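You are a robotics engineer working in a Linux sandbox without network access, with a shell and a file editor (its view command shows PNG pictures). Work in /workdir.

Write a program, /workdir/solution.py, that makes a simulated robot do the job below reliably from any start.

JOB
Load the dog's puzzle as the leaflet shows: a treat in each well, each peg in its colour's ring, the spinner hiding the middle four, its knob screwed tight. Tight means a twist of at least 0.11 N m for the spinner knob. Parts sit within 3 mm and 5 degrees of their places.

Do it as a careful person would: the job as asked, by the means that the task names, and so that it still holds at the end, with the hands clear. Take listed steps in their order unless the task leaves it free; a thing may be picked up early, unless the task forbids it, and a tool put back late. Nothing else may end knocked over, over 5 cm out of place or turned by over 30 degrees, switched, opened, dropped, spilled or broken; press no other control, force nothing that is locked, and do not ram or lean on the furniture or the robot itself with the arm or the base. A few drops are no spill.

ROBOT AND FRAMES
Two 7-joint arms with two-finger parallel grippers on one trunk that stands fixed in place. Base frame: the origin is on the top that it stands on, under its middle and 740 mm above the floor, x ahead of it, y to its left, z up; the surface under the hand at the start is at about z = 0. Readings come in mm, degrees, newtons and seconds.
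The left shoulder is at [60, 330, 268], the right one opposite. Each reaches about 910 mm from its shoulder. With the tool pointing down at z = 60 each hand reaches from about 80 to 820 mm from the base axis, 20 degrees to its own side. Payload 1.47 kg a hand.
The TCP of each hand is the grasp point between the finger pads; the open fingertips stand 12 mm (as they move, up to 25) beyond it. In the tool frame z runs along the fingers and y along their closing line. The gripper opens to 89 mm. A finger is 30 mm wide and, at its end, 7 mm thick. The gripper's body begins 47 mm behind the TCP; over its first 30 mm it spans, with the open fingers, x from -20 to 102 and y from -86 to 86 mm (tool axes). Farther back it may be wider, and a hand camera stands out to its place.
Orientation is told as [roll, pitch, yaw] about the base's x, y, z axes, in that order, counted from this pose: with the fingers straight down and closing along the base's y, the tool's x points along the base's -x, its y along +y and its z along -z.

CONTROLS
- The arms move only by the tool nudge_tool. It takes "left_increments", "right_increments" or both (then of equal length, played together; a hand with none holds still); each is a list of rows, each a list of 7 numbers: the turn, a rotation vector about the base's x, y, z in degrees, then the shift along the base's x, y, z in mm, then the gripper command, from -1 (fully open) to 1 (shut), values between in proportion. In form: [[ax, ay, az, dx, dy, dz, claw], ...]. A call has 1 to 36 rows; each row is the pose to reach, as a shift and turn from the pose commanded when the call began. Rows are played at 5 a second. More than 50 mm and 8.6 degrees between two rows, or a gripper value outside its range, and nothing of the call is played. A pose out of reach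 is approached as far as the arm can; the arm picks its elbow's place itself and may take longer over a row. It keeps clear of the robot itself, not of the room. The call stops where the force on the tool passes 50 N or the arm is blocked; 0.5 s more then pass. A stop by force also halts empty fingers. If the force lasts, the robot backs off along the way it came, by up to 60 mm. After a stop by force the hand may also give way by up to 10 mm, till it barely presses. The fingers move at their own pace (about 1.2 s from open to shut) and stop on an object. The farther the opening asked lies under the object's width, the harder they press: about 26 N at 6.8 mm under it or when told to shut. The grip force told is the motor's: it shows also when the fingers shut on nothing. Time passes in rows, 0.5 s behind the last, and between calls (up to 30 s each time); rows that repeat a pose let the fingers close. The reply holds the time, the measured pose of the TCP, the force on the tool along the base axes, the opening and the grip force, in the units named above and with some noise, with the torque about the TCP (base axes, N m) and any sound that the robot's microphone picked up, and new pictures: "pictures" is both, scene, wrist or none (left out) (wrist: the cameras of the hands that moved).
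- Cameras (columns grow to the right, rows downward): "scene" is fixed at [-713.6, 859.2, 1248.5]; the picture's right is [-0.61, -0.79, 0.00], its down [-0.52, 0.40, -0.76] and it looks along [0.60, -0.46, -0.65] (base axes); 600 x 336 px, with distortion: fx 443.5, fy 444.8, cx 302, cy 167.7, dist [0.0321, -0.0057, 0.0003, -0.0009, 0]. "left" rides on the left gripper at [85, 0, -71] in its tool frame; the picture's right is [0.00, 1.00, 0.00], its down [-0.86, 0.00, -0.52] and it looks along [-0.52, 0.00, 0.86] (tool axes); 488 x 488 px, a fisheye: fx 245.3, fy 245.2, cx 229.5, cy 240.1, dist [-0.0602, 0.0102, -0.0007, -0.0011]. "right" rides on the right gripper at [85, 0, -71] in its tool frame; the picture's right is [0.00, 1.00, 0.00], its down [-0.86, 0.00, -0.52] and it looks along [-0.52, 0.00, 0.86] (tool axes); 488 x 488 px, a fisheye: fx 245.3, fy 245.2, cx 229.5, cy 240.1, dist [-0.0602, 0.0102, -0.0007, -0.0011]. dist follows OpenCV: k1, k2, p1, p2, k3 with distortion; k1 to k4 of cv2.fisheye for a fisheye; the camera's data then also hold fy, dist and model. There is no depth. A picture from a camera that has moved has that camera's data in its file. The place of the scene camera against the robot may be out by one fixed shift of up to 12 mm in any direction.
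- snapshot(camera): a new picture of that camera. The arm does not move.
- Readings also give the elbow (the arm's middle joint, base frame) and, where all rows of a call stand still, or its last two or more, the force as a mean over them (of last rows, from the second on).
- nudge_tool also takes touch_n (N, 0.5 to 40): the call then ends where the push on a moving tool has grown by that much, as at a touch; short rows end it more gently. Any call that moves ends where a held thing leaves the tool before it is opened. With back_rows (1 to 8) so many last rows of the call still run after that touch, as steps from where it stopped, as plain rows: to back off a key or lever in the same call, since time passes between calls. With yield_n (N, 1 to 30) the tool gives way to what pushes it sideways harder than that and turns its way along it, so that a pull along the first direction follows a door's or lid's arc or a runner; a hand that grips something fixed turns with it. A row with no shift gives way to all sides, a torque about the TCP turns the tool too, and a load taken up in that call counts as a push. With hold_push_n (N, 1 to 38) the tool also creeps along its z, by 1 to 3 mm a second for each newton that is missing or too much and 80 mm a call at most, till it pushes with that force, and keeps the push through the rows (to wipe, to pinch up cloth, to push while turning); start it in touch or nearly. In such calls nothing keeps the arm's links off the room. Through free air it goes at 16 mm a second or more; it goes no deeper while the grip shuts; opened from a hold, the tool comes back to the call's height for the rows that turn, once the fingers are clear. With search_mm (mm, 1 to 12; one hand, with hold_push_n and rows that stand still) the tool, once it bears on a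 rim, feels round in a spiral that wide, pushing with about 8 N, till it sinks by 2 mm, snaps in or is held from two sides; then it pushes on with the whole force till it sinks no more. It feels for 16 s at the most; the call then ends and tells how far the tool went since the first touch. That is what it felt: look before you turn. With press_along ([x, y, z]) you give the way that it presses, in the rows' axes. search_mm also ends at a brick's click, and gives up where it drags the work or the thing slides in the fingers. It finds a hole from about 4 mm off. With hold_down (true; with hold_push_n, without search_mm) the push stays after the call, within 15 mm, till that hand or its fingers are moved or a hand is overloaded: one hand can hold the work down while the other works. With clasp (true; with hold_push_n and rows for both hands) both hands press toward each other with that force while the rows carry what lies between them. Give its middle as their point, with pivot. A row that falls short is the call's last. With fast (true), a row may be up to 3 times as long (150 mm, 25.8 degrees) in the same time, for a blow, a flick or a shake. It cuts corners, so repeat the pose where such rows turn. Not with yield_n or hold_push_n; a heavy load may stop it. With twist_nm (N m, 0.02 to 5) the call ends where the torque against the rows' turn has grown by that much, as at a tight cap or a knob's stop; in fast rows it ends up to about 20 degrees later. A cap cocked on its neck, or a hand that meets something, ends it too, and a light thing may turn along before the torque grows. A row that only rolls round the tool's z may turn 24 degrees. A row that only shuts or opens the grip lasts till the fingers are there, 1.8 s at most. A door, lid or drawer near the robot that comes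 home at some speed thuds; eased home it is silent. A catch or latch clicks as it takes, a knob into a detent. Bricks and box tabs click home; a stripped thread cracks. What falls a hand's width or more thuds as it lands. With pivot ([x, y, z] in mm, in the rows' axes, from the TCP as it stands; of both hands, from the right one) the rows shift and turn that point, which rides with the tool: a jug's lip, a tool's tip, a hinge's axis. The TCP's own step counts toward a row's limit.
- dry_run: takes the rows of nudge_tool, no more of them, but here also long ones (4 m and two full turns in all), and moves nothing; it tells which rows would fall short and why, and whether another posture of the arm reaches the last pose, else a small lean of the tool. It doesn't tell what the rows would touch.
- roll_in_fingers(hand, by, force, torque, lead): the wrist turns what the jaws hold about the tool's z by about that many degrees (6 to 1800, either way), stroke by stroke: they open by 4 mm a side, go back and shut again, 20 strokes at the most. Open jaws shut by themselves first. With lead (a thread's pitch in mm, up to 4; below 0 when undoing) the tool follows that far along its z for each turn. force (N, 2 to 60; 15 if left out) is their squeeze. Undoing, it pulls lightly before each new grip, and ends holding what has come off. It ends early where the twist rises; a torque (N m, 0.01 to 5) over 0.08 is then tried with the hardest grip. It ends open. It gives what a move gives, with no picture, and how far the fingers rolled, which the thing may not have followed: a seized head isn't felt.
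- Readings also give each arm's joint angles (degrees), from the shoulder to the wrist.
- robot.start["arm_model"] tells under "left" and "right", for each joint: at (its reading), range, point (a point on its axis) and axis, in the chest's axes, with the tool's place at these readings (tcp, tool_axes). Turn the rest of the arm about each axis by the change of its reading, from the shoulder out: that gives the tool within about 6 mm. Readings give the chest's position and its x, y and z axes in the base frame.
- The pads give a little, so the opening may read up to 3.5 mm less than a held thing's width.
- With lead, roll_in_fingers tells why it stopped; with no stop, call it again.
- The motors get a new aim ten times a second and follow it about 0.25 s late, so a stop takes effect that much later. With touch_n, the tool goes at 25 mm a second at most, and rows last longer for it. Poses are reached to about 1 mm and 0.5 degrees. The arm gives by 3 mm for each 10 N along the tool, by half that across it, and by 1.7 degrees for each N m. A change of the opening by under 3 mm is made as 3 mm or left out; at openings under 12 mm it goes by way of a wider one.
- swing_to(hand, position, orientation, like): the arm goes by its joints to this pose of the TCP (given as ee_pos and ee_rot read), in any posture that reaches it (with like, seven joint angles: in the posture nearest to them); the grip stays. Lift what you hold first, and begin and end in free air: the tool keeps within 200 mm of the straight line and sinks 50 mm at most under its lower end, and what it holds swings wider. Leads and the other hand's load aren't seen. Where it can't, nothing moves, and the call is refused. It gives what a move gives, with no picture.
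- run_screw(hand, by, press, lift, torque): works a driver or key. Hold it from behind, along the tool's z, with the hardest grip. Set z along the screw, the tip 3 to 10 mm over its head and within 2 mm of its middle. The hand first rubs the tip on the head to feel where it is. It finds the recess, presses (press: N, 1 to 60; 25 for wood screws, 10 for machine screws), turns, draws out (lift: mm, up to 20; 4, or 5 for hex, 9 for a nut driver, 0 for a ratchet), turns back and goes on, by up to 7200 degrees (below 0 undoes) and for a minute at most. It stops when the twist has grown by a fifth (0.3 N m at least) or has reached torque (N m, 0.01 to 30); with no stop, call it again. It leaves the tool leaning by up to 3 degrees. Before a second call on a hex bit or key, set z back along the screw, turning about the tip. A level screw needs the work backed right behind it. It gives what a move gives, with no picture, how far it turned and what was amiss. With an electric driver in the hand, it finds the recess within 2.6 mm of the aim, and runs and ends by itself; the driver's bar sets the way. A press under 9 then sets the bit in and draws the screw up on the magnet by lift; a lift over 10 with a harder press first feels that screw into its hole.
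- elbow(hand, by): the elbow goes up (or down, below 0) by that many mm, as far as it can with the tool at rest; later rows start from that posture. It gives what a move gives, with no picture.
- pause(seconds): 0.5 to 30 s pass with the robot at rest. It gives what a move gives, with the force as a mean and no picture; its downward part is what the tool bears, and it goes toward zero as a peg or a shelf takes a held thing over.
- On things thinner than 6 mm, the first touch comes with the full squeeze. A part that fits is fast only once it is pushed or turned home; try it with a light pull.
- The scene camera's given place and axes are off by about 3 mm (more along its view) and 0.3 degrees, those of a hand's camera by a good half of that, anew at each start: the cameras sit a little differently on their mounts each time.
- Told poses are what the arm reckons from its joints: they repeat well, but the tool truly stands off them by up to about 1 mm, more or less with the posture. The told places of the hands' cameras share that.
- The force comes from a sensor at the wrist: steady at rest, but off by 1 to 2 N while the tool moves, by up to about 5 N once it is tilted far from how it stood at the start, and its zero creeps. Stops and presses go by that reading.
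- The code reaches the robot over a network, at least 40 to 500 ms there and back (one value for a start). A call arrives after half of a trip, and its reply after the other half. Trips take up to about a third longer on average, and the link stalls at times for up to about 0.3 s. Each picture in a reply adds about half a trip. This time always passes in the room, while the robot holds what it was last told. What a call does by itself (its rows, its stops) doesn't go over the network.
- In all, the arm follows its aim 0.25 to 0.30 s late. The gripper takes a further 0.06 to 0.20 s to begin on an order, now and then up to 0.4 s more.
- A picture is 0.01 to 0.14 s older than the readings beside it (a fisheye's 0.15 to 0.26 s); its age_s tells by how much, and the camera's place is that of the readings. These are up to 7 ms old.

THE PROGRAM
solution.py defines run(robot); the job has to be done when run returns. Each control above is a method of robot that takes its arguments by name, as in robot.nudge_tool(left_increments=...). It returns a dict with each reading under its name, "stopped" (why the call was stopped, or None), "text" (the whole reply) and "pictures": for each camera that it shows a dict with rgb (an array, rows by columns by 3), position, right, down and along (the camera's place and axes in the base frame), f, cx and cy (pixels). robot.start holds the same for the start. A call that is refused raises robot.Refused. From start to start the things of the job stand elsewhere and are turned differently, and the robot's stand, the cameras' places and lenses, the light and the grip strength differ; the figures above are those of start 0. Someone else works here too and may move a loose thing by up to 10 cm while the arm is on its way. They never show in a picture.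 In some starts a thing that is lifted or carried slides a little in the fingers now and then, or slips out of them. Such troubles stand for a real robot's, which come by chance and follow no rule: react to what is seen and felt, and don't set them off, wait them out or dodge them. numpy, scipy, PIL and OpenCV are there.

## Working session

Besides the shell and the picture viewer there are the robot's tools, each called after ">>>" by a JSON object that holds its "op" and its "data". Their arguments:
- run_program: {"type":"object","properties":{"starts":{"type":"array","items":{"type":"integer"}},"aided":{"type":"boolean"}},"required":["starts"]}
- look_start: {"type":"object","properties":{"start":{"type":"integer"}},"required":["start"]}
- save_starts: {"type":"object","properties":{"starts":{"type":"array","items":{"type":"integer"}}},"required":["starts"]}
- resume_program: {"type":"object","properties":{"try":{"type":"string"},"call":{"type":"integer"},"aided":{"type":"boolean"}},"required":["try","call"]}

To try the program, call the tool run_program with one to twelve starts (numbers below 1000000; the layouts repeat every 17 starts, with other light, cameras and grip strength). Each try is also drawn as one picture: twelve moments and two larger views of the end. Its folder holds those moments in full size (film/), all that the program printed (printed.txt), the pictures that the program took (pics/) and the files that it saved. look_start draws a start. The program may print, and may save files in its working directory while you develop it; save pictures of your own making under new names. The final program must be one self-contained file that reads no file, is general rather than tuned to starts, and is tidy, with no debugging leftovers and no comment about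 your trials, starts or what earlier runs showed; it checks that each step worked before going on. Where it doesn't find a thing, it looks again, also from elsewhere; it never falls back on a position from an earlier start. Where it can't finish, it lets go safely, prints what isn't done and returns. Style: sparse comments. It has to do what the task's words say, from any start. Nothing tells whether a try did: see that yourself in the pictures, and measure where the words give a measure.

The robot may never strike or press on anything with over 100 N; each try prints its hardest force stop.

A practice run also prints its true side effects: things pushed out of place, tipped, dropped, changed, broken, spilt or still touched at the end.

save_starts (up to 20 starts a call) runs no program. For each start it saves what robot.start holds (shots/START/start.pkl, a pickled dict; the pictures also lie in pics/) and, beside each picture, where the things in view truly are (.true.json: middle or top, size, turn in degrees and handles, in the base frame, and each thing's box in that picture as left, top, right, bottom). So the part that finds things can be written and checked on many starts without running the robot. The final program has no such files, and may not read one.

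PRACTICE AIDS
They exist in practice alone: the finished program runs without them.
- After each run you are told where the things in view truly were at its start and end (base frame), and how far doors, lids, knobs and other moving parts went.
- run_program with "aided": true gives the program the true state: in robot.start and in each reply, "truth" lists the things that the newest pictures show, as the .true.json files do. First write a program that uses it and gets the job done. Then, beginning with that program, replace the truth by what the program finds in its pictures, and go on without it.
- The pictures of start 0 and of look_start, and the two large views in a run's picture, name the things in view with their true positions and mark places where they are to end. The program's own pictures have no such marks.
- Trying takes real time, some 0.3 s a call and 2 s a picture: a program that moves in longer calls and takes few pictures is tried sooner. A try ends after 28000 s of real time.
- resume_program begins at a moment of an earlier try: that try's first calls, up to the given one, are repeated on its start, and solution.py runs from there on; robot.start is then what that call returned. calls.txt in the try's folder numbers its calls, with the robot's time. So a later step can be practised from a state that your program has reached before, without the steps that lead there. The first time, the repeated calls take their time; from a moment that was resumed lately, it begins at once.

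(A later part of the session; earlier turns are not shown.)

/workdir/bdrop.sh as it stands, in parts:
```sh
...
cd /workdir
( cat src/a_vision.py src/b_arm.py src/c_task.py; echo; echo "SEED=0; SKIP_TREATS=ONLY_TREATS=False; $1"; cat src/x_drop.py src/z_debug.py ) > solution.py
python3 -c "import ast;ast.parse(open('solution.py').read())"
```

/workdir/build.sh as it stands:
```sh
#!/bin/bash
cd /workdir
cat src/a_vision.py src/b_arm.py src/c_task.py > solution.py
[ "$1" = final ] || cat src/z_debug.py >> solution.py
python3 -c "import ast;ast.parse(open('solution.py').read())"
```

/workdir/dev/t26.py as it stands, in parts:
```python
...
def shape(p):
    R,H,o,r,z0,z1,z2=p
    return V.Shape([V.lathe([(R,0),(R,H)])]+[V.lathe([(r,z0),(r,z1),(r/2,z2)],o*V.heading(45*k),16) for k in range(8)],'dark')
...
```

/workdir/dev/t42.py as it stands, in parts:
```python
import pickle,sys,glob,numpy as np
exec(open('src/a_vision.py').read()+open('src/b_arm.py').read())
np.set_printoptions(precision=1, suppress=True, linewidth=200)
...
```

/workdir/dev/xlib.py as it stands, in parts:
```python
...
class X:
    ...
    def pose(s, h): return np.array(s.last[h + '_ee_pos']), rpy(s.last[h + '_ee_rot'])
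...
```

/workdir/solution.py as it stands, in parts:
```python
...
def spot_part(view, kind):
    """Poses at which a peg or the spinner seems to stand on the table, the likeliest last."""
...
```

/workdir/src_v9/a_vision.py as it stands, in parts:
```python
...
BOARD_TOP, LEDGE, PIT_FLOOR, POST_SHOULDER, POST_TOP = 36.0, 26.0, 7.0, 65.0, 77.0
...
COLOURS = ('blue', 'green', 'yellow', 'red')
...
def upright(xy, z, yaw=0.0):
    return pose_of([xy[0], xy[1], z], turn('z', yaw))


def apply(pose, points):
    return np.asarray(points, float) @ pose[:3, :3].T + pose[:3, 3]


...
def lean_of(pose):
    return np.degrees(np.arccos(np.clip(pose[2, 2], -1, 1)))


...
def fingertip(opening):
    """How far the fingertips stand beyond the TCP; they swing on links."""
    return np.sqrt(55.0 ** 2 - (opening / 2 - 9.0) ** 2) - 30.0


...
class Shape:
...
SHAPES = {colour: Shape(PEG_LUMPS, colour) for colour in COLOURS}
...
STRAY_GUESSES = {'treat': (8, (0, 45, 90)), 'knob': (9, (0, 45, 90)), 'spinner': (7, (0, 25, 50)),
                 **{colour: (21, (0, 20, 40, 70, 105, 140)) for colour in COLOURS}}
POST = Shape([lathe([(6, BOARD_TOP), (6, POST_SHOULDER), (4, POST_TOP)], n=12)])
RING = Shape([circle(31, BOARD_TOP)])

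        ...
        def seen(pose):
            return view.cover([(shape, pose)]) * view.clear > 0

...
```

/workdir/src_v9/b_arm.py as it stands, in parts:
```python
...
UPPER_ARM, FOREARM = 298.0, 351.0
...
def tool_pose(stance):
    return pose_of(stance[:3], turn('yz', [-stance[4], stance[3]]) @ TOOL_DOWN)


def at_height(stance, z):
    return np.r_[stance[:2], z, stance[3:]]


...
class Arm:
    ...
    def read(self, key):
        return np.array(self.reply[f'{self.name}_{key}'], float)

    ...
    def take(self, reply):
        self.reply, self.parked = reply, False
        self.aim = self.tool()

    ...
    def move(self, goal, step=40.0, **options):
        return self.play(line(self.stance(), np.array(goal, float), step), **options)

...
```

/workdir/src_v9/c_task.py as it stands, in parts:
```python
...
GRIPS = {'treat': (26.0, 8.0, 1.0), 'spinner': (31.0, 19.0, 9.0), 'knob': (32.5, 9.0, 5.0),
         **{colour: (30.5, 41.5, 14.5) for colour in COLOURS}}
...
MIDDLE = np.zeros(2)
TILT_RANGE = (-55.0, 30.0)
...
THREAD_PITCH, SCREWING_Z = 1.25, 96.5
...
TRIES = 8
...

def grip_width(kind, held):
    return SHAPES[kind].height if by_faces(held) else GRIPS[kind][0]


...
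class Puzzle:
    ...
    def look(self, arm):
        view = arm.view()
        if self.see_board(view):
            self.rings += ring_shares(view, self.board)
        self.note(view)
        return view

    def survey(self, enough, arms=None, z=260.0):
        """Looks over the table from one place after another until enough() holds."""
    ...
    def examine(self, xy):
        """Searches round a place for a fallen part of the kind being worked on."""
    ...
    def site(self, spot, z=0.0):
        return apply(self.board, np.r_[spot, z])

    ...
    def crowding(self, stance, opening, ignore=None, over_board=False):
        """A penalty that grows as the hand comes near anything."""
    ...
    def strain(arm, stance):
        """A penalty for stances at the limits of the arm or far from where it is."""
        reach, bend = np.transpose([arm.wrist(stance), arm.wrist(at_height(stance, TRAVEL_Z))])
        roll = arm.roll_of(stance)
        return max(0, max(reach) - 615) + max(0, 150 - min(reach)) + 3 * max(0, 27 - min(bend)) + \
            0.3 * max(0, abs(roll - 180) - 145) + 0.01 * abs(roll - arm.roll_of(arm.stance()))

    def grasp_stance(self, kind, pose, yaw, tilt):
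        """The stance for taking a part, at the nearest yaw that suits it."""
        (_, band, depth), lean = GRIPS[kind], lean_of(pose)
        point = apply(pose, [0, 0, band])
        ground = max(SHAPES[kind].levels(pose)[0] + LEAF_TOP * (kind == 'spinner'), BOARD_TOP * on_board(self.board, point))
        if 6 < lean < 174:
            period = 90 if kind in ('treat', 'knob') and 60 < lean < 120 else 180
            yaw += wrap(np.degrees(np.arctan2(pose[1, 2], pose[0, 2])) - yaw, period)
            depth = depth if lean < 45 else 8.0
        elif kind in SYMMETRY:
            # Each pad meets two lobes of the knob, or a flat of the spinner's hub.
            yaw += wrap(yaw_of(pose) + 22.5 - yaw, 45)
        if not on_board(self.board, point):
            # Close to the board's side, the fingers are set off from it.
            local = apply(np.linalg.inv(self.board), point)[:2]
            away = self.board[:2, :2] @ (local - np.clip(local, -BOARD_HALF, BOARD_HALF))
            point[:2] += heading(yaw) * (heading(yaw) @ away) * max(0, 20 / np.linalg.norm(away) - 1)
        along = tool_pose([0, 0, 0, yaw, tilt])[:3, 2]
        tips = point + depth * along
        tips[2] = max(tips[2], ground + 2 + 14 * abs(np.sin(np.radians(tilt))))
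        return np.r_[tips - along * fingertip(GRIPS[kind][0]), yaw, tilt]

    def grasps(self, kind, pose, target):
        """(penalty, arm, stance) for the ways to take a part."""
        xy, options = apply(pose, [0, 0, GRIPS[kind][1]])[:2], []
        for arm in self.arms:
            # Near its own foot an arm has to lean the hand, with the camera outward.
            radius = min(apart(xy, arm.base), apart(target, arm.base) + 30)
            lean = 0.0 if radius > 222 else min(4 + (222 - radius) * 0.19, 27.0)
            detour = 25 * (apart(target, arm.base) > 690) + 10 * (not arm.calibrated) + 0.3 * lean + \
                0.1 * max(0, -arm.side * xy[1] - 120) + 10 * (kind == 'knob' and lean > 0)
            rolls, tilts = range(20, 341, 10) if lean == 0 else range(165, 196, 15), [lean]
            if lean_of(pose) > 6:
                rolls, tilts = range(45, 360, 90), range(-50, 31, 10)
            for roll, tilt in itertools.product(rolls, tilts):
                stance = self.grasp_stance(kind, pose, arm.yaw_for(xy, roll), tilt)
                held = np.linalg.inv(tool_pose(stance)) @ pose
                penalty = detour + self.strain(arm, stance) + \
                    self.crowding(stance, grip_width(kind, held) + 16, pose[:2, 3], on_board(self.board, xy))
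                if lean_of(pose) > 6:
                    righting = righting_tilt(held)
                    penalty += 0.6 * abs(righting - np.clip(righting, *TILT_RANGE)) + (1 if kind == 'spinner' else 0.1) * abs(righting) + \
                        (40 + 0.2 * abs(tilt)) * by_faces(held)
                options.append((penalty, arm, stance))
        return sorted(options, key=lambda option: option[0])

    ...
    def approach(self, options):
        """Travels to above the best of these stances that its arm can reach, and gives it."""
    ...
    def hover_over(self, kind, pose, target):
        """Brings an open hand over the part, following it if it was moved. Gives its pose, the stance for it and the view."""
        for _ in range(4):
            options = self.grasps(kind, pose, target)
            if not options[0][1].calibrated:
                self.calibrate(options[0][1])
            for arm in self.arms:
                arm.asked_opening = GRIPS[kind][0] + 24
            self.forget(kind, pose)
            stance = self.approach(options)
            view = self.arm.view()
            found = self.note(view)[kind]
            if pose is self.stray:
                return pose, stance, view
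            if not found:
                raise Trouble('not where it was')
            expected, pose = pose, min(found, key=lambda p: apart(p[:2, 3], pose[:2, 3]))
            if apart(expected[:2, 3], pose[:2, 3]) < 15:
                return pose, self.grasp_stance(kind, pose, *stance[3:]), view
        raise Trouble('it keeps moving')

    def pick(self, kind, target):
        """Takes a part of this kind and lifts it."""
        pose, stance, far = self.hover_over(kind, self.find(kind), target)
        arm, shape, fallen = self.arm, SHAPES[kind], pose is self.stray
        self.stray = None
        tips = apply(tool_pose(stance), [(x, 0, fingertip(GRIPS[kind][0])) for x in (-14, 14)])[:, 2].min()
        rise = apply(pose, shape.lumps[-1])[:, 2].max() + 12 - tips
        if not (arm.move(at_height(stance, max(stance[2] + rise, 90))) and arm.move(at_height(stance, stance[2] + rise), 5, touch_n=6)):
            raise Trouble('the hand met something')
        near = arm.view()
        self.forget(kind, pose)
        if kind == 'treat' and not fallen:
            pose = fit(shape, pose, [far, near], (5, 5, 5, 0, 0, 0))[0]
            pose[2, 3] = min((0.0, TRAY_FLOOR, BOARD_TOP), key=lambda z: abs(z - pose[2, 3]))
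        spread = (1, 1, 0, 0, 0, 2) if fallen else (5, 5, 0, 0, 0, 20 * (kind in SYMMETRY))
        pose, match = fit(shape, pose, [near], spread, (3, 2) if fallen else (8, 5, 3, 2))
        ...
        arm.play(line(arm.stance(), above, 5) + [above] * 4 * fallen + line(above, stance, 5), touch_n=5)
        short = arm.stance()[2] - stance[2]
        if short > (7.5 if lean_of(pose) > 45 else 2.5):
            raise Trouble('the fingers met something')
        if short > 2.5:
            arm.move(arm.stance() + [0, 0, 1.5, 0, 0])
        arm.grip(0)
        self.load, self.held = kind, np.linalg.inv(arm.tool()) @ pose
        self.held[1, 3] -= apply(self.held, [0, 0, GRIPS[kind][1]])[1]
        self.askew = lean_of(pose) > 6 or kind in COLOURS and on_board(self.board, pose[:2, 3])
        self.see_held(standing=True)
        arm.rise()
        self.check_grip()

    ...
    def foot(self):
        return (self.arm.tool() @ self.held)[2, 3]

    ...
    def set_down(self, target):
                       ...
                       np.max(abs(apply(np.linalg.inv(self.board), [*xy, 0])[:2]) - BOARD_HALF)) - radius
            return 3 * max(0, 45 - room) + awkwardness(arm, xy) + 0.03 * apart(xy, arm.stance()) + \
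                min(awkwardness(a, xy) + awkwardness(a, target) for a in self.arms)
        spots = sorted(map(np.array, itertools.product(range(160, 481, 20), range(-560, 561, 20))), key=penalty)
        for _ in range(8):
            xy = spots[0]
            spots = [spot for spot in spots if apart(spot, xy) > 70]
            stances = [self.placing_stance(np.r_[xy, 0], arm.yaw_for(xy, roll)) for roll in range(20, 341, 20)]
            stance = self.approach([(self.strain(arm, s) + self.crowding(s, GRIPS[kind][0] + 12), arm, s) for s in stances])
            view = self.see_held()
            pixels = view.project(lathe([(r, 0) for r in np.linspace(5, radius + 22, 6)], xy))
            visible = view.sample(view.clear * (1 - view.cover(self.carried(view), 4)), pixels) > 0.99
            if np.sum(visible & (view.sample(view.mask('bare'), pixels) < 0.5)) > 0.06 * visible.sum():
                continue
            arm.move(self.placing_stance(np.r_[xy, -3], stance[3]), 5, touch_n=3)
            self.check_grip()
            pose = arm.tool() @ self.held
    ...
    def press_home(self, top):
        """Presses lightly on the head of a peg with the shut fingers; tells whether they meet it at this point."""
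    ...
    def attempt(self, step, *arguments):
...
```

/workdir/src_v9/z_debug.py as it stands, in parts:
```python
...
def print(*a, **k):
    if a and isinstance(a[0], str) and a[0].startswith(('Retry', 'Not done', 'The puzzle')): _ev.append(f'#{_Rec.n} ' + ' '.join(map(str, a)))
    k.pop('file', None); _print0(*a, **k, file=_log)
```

View /tmp/m.png

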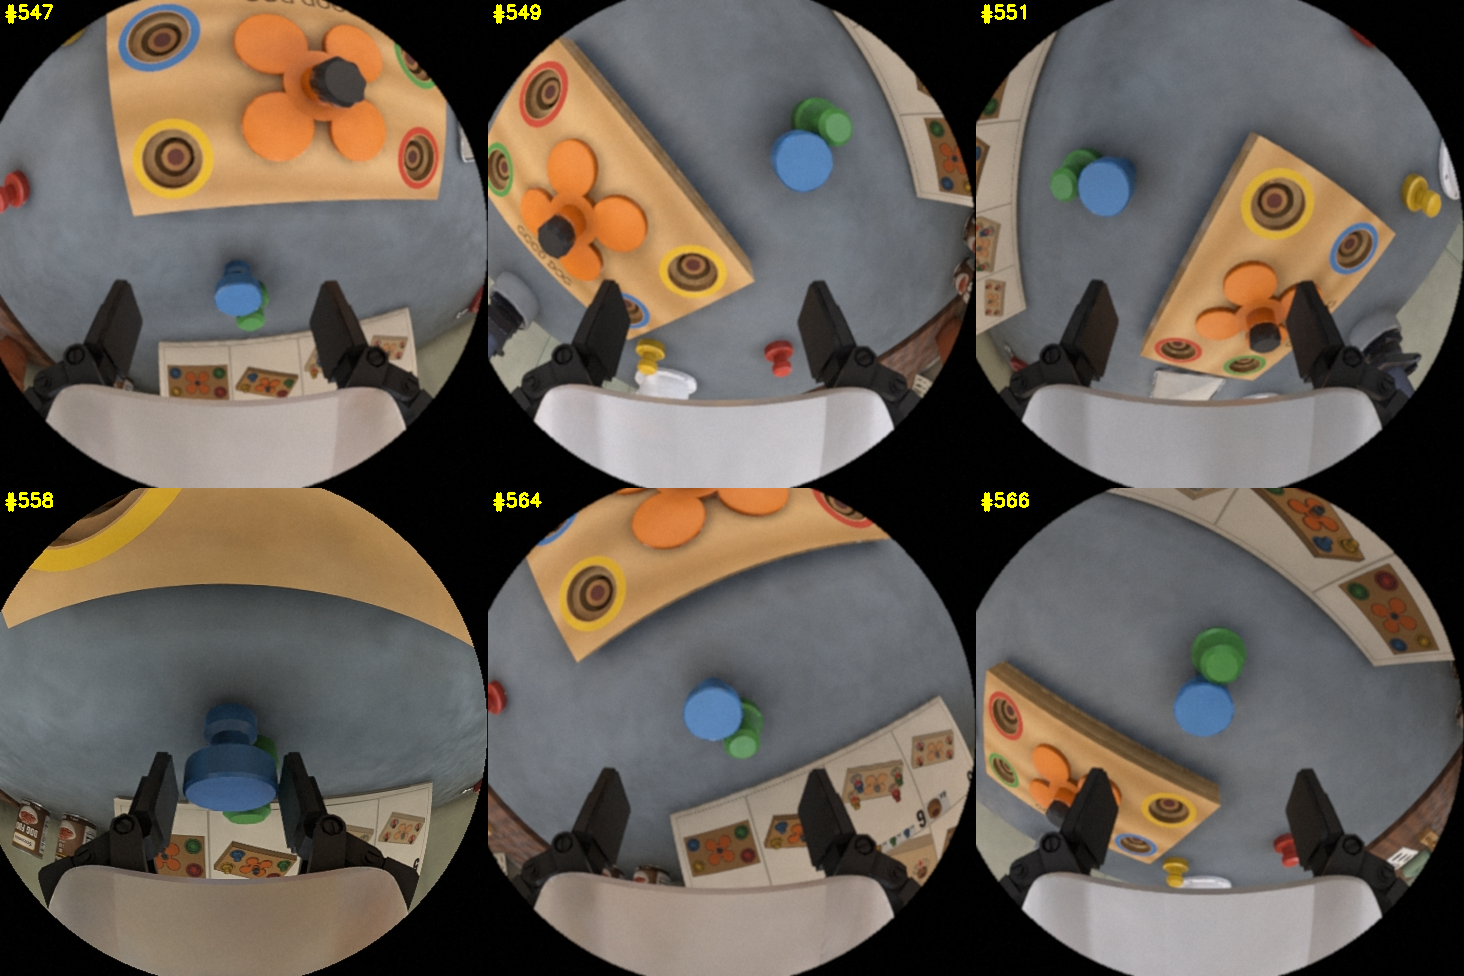

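```bash
cd /workdir; grep -n "GRIPS" src/c_task.py | cut -c1-170; python3 - <<'E'
p='src/c_task.py'; s=open(p).read()
s=s.replace("""for colour in COLOURS}}
# The (radius, height)""","""for colour in COLOURS}}
FOOT_GRIP = (45.6, 9.0, 6.0)
# The (radius, height)""")
s=s.replace("""def grip_width(kind, held):
    return SHAPES""","""def grip_for(kind, pose):
    \"\"\"A peg that stands on its head is taken by its foot.\"\"\"
    return FOOT_GRIP if kind in COLOURS and lean_of(pose) > 135 else GRIPS[kind]


def grip_width(kind, held):
    if kind in COLOURS and np.linalg.norm(held[:3, 3]) < 28:
        return FOOT_GRIP[0]
    return SHAPES""")
s=s.replace("(_, band, depth), lean = GRIPS[kind], lean_of(pose)","(width, band, depth), lean = grip_for(kind, pose), lean_of(pose)")
s=s.replace("return np.r_[tips - along * fingertip(GRIPS[kind][0]), yaw, tilt]","return np.r_[tips - along * fingertip(width), yaw, tilt]")
s=s.replace("xy, options = apply(pose, [0, 0, GRIPS[kind][1]])[:2], []","xy, options = apply(pose, [0, 0, grip_for(kind, pose)[1]])[:2], []")
s=s.replace("arm.asked_opening = GRIPS[kind][0] + 24","arm.asked_opening = grip_for(kind, pose)[0] + 24")
s=s.replace("""        self.stray = None
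        tips = apply(tool_pose(stance), [(x, 0, fingertip(GRIPS[kind][0])) for x in (-14, 14)])[:, 2].min()
        rise = apply(pose, shape.lumps[-1])[:, 2].max() + 12 - tips
""","""        self.stray, (width, band, _) = None, grip_for(kind, pose)
        tips = apply(tool_pose(stance), [(x, 0, fingertip(width)) for x in (-14, 14)])[:, 2].min()
        rise = apply(pose, shape.lumps[0 if width == FOOT_GRIP[0] else -1])[:, 2].max() + 12 - tips
""")
s=s.replace("self.held[1, 3] -= apply(self.held, [0, 0, GRIPS[kind][1]])[1]","self.held[1, 3] -= apply(self.held, [0, 0, band])[1]")
s=s.replace("self.crowding(s, GRIPS[kind][0] + 12), arm, s) for s in stances])","self.crowding(s, grip_width(kind, self.held) + 12), arm, s) for s in stances])")
open(p,'w').write(s)
p='src/a_vision.py'; s=open(p).read()
s=s.replace("(21, (0, 20, 40, 70, 105, 140))","(21, (0, 20, 40, 70, 105, 140, 180))")
open(p,'w').write(s)
E
cat > src/x_resume.py <<'E'


# ---- practice harness: goes on with the pegs
_work0, _ex0 = Puzzle.work, Puzzle.examine
SEARCH_GRID = SEARCH_GRID[:9]; TRIES = 6
def _examine(self, xy):
    _ex0(self, xy)
    tr = next((R['truth'] for _, _, R in self.robot.log[::-1] if isinstance(R, dict) and 'truth' in R), [])
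    tr = tr['things'] if isinstance(tr, dict) else tr
    odd = [(t['centre'], t['tilt']) for t in tr if 'peg' in t['name'] and t['tilt'] > 3]
    s = self.stray
    print(f"Retrying: EXAMINED {self.kind}", None if s is None else (apply(s, [0, 0, 25.5]).round(), round(lean_of(s))), odd)
def _work(self):
    self.fitted = {'spinner': upright(MIDDLE, BOARD_TOP), 'knob': upright(MIDDLE, POST_SHOULDER)}
    self.arm = self.arms[1]
    self.look(self.arm); self.survey(lambda: self.board is not None and len(self.seen['red']) and len(self.seen['yellow']))
    self.kind = 'blue'; self.seen['blue'] = []; self.examine(np.array(AT, float))
    for c in COLOURS[:NPEG]: self.attempt(self.put_peg, c)
    return []
Puzzle.work, Puzzle.examine = _work, _examine
E
( cat src/a_vision.py src/b_arm.py src/c_task.py; echo; echo "AT=(373,-96); NPEG=2"; cat src/x_resume.py src/z_debug.py ) > solution.py; python3 -c "import ast;ast.parse(open('solution.py').read())"; sed -n 544,547p runs/034_start13/calls.txt | cut -c1-100
```

```text
4:GRIPS = {'treat': (26.0, 8.0, 1.0), 'spinner': (31.0, 19.0, 9.0), 'knob': (32.5, 9.0, 5.0),
25:    return SHAPES[kind].height if by_faces(held) else GRIPS[kind][0]
39:        self.seen = {kind: [] for kind in GRIPS}
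85:        found = {kind: spot_knob(view) if kind == 'knob' else spot_part(view, kind) for kind in GRIPS if kind not in ('treat', self.load, *self.fitted)}
205:        (_, band, depth), lean = GRIPS[kind], lean_of(pose)
223:        return np.r_[tips - along * fingertip(GRIPS[kind][0]), yaw, tilt]
227:        xy, options = apply(pose, [0, 0, GRIPS[kind][1]])[:2], []
306:                arm.asked_opening = GRIPS[kind][0] + 24
325:        tips = apply(tool_pose(stance), [(x, 0, fingertip(GRIPS[kind][0])) for x in (-14, 14)])[:, 2].min()
349:        self.held[1, 3] -= apply(self.held, [0, 0, GRIPS[kind][1]])[1]
415:            stance = self.approach([(self.strain(arm, s) + self.crowding(s, GRIPS[kind][0] + 12), arm, s) for s in stances])
444:                options.append((self.strain(arm, stance) + self.crowding(stance, GRIPS[kind][0] + 12, point, True) + blind + unwound,
500:            self.arm.grip(GRIPS['treat'][0] + 1)
648:            self.arm.grip(GRIPS['knob'][0] + 14)
667:        if arm.read('opening') > GRIPS['knob'][0] + 5:
670:        if abs(arm.read('opening') - GRIPS['knob'][0]) > 6:
544 1095.1 s nudge_tool
545 1096.8 s nudge_tool
546 1102.4 s nudge_tool
547 1102.5 s snapshot
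```

>>> {"op": "resume_program", "data": {"try": "034_start13", "call": 546, "aided": true}}

```text
start 13: the program ran to its end; ended at 1338 s after 137 calls; force stops 0; side effects: none; picture: runs/035_start13/film.png
truly, at the start (base frame, mm): dog puzzle board middle [275.0, -14.0, 39.0], turned -93.0 degrees; dog treat middle [214.0, 414.0, 12.0], turned -81.0 degrees; dog treat middle [218.0, 359.0, 12.0], turned -81.0 degrees; dog treat middle [231.0, 302.0, 12.0], turned -81.0 degrees; dog treat middle [236.0, 243.0, 12.0], turned -81.0 degrees; dog treat middle [271.0, 421.0, 12.0], turned -81.0 degrees; dog treat middle [276.0, 366.0, 12.0], turned -81.0 degrees; dog treat middle [288.0, 312.0, 12.0], turned -81.0 degrees; dog treat middle [294.0, 254.0, 12.0], turned -81.0 degrees; puzzle peg middle [300.0, -352.0, 26.0], turned 140.0 degrees; puzzle peg middle [142.0, -223.0, 26.0], turned 21.0 degrees; puzzle peg middle [487.0, -87.0, 26.0], turned -72.0 degrees; puzzle peg middle [486.0, 10.0, 26.0], turned 176.0 degrees; clover spinner middle [493.0, 381.0, 14.0], turned 73.0 degrees; spinner knob middle [422.0, -243.0, 10.0], turned 24.0 degrees; leaflet middle [684.0, -26.0, 133.0], turned -92.0 degrees
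truly, at the end (base frame, mm): dog puzzle board middle [274.0, -14.0, 39.0], turned -93.0 degrees; dog treat middle [229.0, 101.0, 16.0], turned -167.0 degrees; dog treat middle [334.0, 96.0, 16.0], turned 175.0 degrees; dog treat middle [320.0, -128.0, 16.0], turned 30.0 degrees; puzzle peg middle [300.0, -352.0, 26.0], turned 140.0 degrees; puzzle peg middle [142.0, -223.0, 26.0], turned 21.0 degrees; puzzle peg middle [228.0, 103.0, 52.0], turned -169.0 degrees; puzzle peg middle [216.0, -124.0, 52.0], turned 158.0 degrees; clover spinner middle [274.0, -13.0, 50.0], turned 87.0 degrees; spinner knob middle [274.0, -14.0, 75.0], turned -130.0 degrees; treat tin middle [254.0, 333.0, 5.0], turned -81.0 degrees; can of pet food middle [705.0, -505.0, 55.0], turned -115.0 degrees
#21 EXAMINED blue (array([455., -97.,  25.]), 179) [([455.0, -96.0, 26.0], 180)]
#43 EXAMINED blue (array([ 429., -162.,   20.]), 104) [([429.0, -161.0, 20.0], 103)]
#67 EXAMINED blue (array([ 423., -142.,   20.]), 103) [([423.0, -142.0, 20.0], 103)]
#89 EXAMINED blue None []
#137 The puzzle is loaded.
```

```bash
cd /workdir; ./build.sh final; cp -r src src_v10; wc solution.py; python3 -m pyflakes solution.py 2>&1 | head; python3 - <<'E'
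import ast,re,collections
s=open('solution.py').read(); t=ast.parse(s)
names=collections.Counter(re.findall(r'[A-Za-z_]\w*',s))
for n in ast.walk(t):
    if isinstance(n,(ast.FunctionDef,ast.ClassDef)) and names[n.name]<2: print('unused',n.name)
    if isinstance(n,ast.Name) and isinstance(n.ctx,ast.Store) and names[n.id]<2: print('unused',n.id)
    if isinstance(n,ast.Attribute) and isinstance(n.ctx,ast.Store) and names[n.attr]<2: print('unused',n.attr)
print(max(map(len,s.splitlines())), sum(len(l)>140 for l in s.splitlines()))
E
grep -n "#" solution.py | cut -c1-160; grep -n -i "print\|open(\|trial\|truth\|start\b" solution.py | cut -c1-140
```

```text
 1505  9384 77451 solution.py
python3.13: No module named pyflakes
152 3
8:# Lengths are in mm and angles in degrees. A pose is a 4 x 4 matrix; a part's origin is the middle of its foot.
88:        # Where red is overexposed, only the ratio of green to blue tells wood from orange.
250:# The height of each part's middle, and the leans from which the search for a fallen one starts.
272:            # The knob is as grey as the table, but its rim is darker than whatever lies beyond.
563:    # A treat on edge shows little outline, but catches more light than the bottom of the well.
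570:# A stance is [x, y, z, yaw, tilt] of the TCP; a positive tilt leans the wrist toward the camera's side.
664:            # Rows count from the commanded pose, round which the reached one scatters.
683:        # The told place of the camera lies off the tool's readings by a steady shift.
737:# For each kind of part: its width, the height of the band that is gripped, and how far the fingertips reach past that.
741:# The (radius, height) of the cylinders that a standing part takes up.
783:        # For each well in which a treat lies flat: how far that is off its middle.
786:        # The kind of part being worked on, and its pose if it has been found fallen.
788:        # The arm in use, the kind of part that it holds, and that part's pose in the tool's frame.
792:    # Seeing
878:        # A peg's outline does not show against the ring of its own colour.
903:    # Choosing stances
932:        # The leaflet leans back behind the parts.
955:            # Each pad meets two lobes of the knob, or a flat of the spinner's hub.
958:            # Close to the board's side, the fingers are set off from it.
971:            # Near its own foot an arm has to lean the hand, with the camera outward.
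1024:    # Taking a part
1121:            # A carried part may slide down; a shift across is believed only where it explains the picture clearly better.
1174:    # Putting a part in its place
1220:        # The push of a spiral search would swing a peg in the fingers, so that is tried at a few places instead.
1229:                # On the rim its height is known, so the picture tells how far it has shifted in the fingers.
1241:            # Fingers that only just open guide the treat as it sinks.
1295:            # The corner has landed on the treat, and drags it over by its top.
1429:    # The job
608:        self.reply = robot.start
690:        start = self.stance()
691:        first, last = at_height(start, max(start[2], TRAVEL_Z)), at_height(goal, max(goal[2], TRAVEL_Z))
693:            return line(start, first) + line(first, last)
704:        stops = [start, first, a, *across, last]
1290:        start, end = (np.r_[centre + way * np.clip(way @ (p[:2] - centre), -11.5, 11.5), max(p[2], LEDGE + 1.5)]
1292:        stance = self.reach_in(start, way)
1293:        arm, goal = self.arm, stance + np.r_[end - start, 0, 0]
1306:        start = arm.stance()
1307:        goal = start - np.r_[offset, 0, 0, 0]
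1308:        if start[2] < stance[2] + 2.5:
1309:            arm.play([start] * 4 + line(start, goal, 0.7) + [goal] * 2, hold_push_n=3, press_along=[0, 0, -1])
1453:                print(f'Retrying: {trouble}')
1505:    print('Not done: ' + ', '.join(undone) if undone else 'The puzzle is loaded.')
```

```bash
cd /workdir; awk 'length>135{print FILENAME":"FNR": "$0}' src/a_vision.py src/b_arm.py src/c_task.py
```

```text
src/b_arm.py:74:         forearm = np.arctan2(span[2], span @ outward) - np.arccos(np.clip((reach ** 2 + FOREARM ** 2 - UPPER_ARM ** 2) / (2 * reach * FOREARM), -1, 1))
src/c_task.py:8: TIERS = {'treat': [(13, 16)], 'knob': [(16, 19)], 'spinner': [(72, 8), (16, 28)], **{colour: [(23, 18), (15, 51)] for colour in COLOURS}}
src/c_task.py:93:         found = {kind: spot_knob(view) if kind == 'knob' else spot_part(view, kind) for kind in GRIPS if kind not in ('treat', self.load, *self.fitted)}
src/c_task.py:252:                     penalty += 0.6 * abs(righting - np.clip(righting, *TILT_RANGE)) + (1 if kind == 'spinner' else 0.1) * abs(righting) + \
src/c_task.py:335:         if not (arm.move(at_height(stance, max(stance[2] + rise, 90))) and arm.move(at_height(stance, stance[2] + rise), 5, touch_n=6)):
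src/c_task.py:423:             stance = self.approach([(self.strain(arm, s) + self.crowding(s, grip_width(kind, self.held) + 12), arm, s) for s in stances])
src/c_task.py:537:         """Brings a corner of the shut fingers over a point in a well, leaning along way or any way. Gives the stance for that point."""
src/c_task.py:544:             options.append((self.strain(arm, stance) + 3 * self.crowding(stance, 0, None, True) + 30 * (arm is not self.arm), arm, stance))
src/c_task.py:596:         if pose is None or abs(pose[2, 3] - seat) > 4 or kind in COLOURS and not self.press_home(self.site(spot, seat + SHAPES[kind].height)):
src/c_task.py:681:         arm.take(self.robot.roll_in_fingers(hand=arm.name, by=angle, force=15, torque=torque, lead=THREAD_PITCH * np.sign(angle).item()))
```

```bash
cd /workdir; python3 - <<'E'
def rep(p,pairs):
    s=open(p).read()
    for a,b in pairs:
        assert s.count(a)==1,a
        s=s.replace(a,b)
    open(p,'w').write(s)
rep('src/b_arm.py',[("""        forearm = np.arctan2(span[2], span @ outward) - np.arccos(np.clip((reach ** 2 + FOREARM ** 2 - UPPER_ARM ** 2) / (2 * reach * FOREARM), -1, 1))
""","""        cosine = (reach ** 2 + FOREARM ** 2 - UPPER_ARM ** 2) / (2 * reach * FOREARM)
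        forearm = np.arctan2(span[2], span @ outward) - np.arccos(np.clip(cosine, -1, 1))
""")])
rep('src/c_task.py',[
("(16, 28)], **{colour","(16, 28)],\n         **{colour"),
("else spot_part(view, kind) for kind in GRIPS","else spot_part(view, kind)\n                 for kind in GRIPS"),
("""*TILT_RANGE)) + (1 if kind == 'spinner' else 0.1) * abs(righting) + \\
                        (40""","""*TILT_RANGE)) + \\
                        (1 if kind == 'spinner' else 0.1) * abs(righting) + (40"""),
("90))) and arm.move(at_height(stance, stance[2] + rise), 5","90))) and\n                arm.move(at_height(stance, stance[2] + rise), 5"),
("""            stance = self.approach([(self.strain(arm, s) + self.crowding(s, grip_width(kind, self.held) + 12), arm, s) for s in stances])
""","""            opening = grip_width(kind, self.held) + 12
            stance = self.approach([(self.strain(arm, s) + self.crowding(s, opening), arm, s) for s in stances])
"""),
("Brings a corner of the shut fingers over a point in a well, leaning along way or any way. Gives the stance for that point.","Brings a corner of the shut fingers, leaning along way if given, over a point in a well. Gives the stance for it."),
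("""            options.append((self.strain(arm, stance) + 3 * self.crowding(stance, 0, None, True) + 30 * (arm is not self.arm), arm, stance))
""","""            penalty = self.strain(arm, stance) + 3 * self.crowding(stance, 0, None, True)
            options.append((penalty + 30 * (arm is not self.arm), arm, stance))
"""),
("""        if pose is None or abs(pose[2, 3] - seat) > 4 or kind in COLOURS and not self.press_home(self.site(spot, seat + SHAPES[kind].height)):
""","""        top = self.site(spot, seat + SHAPES[kind].height)
        if pose is None or abs(pose[2, 3] - seat) > 4 or kind in COLOURS and not self.press_home(top):
"""),
("""        arm.take(self.robot.roll_in_fingers(hand=arm.name, by=angle, force=15, torque=torque, lead=THREAD_PITCH * np.sign(angle).item()))
""","""        lead = THREAD_PITCH if angle > 0 else -THREAD_PITCH
        arm.take(self.robot.roll_in_fingers(hand=arm.name, by=angle, force=15, torque=torque, lead=lead))
"""),
])
E
./build.sh final; rm -rf src_v10; cp -r src src_v10; md5sum solution.py
```

```text
6a1d84571b446fc544807745e69bd805  solution.py
```

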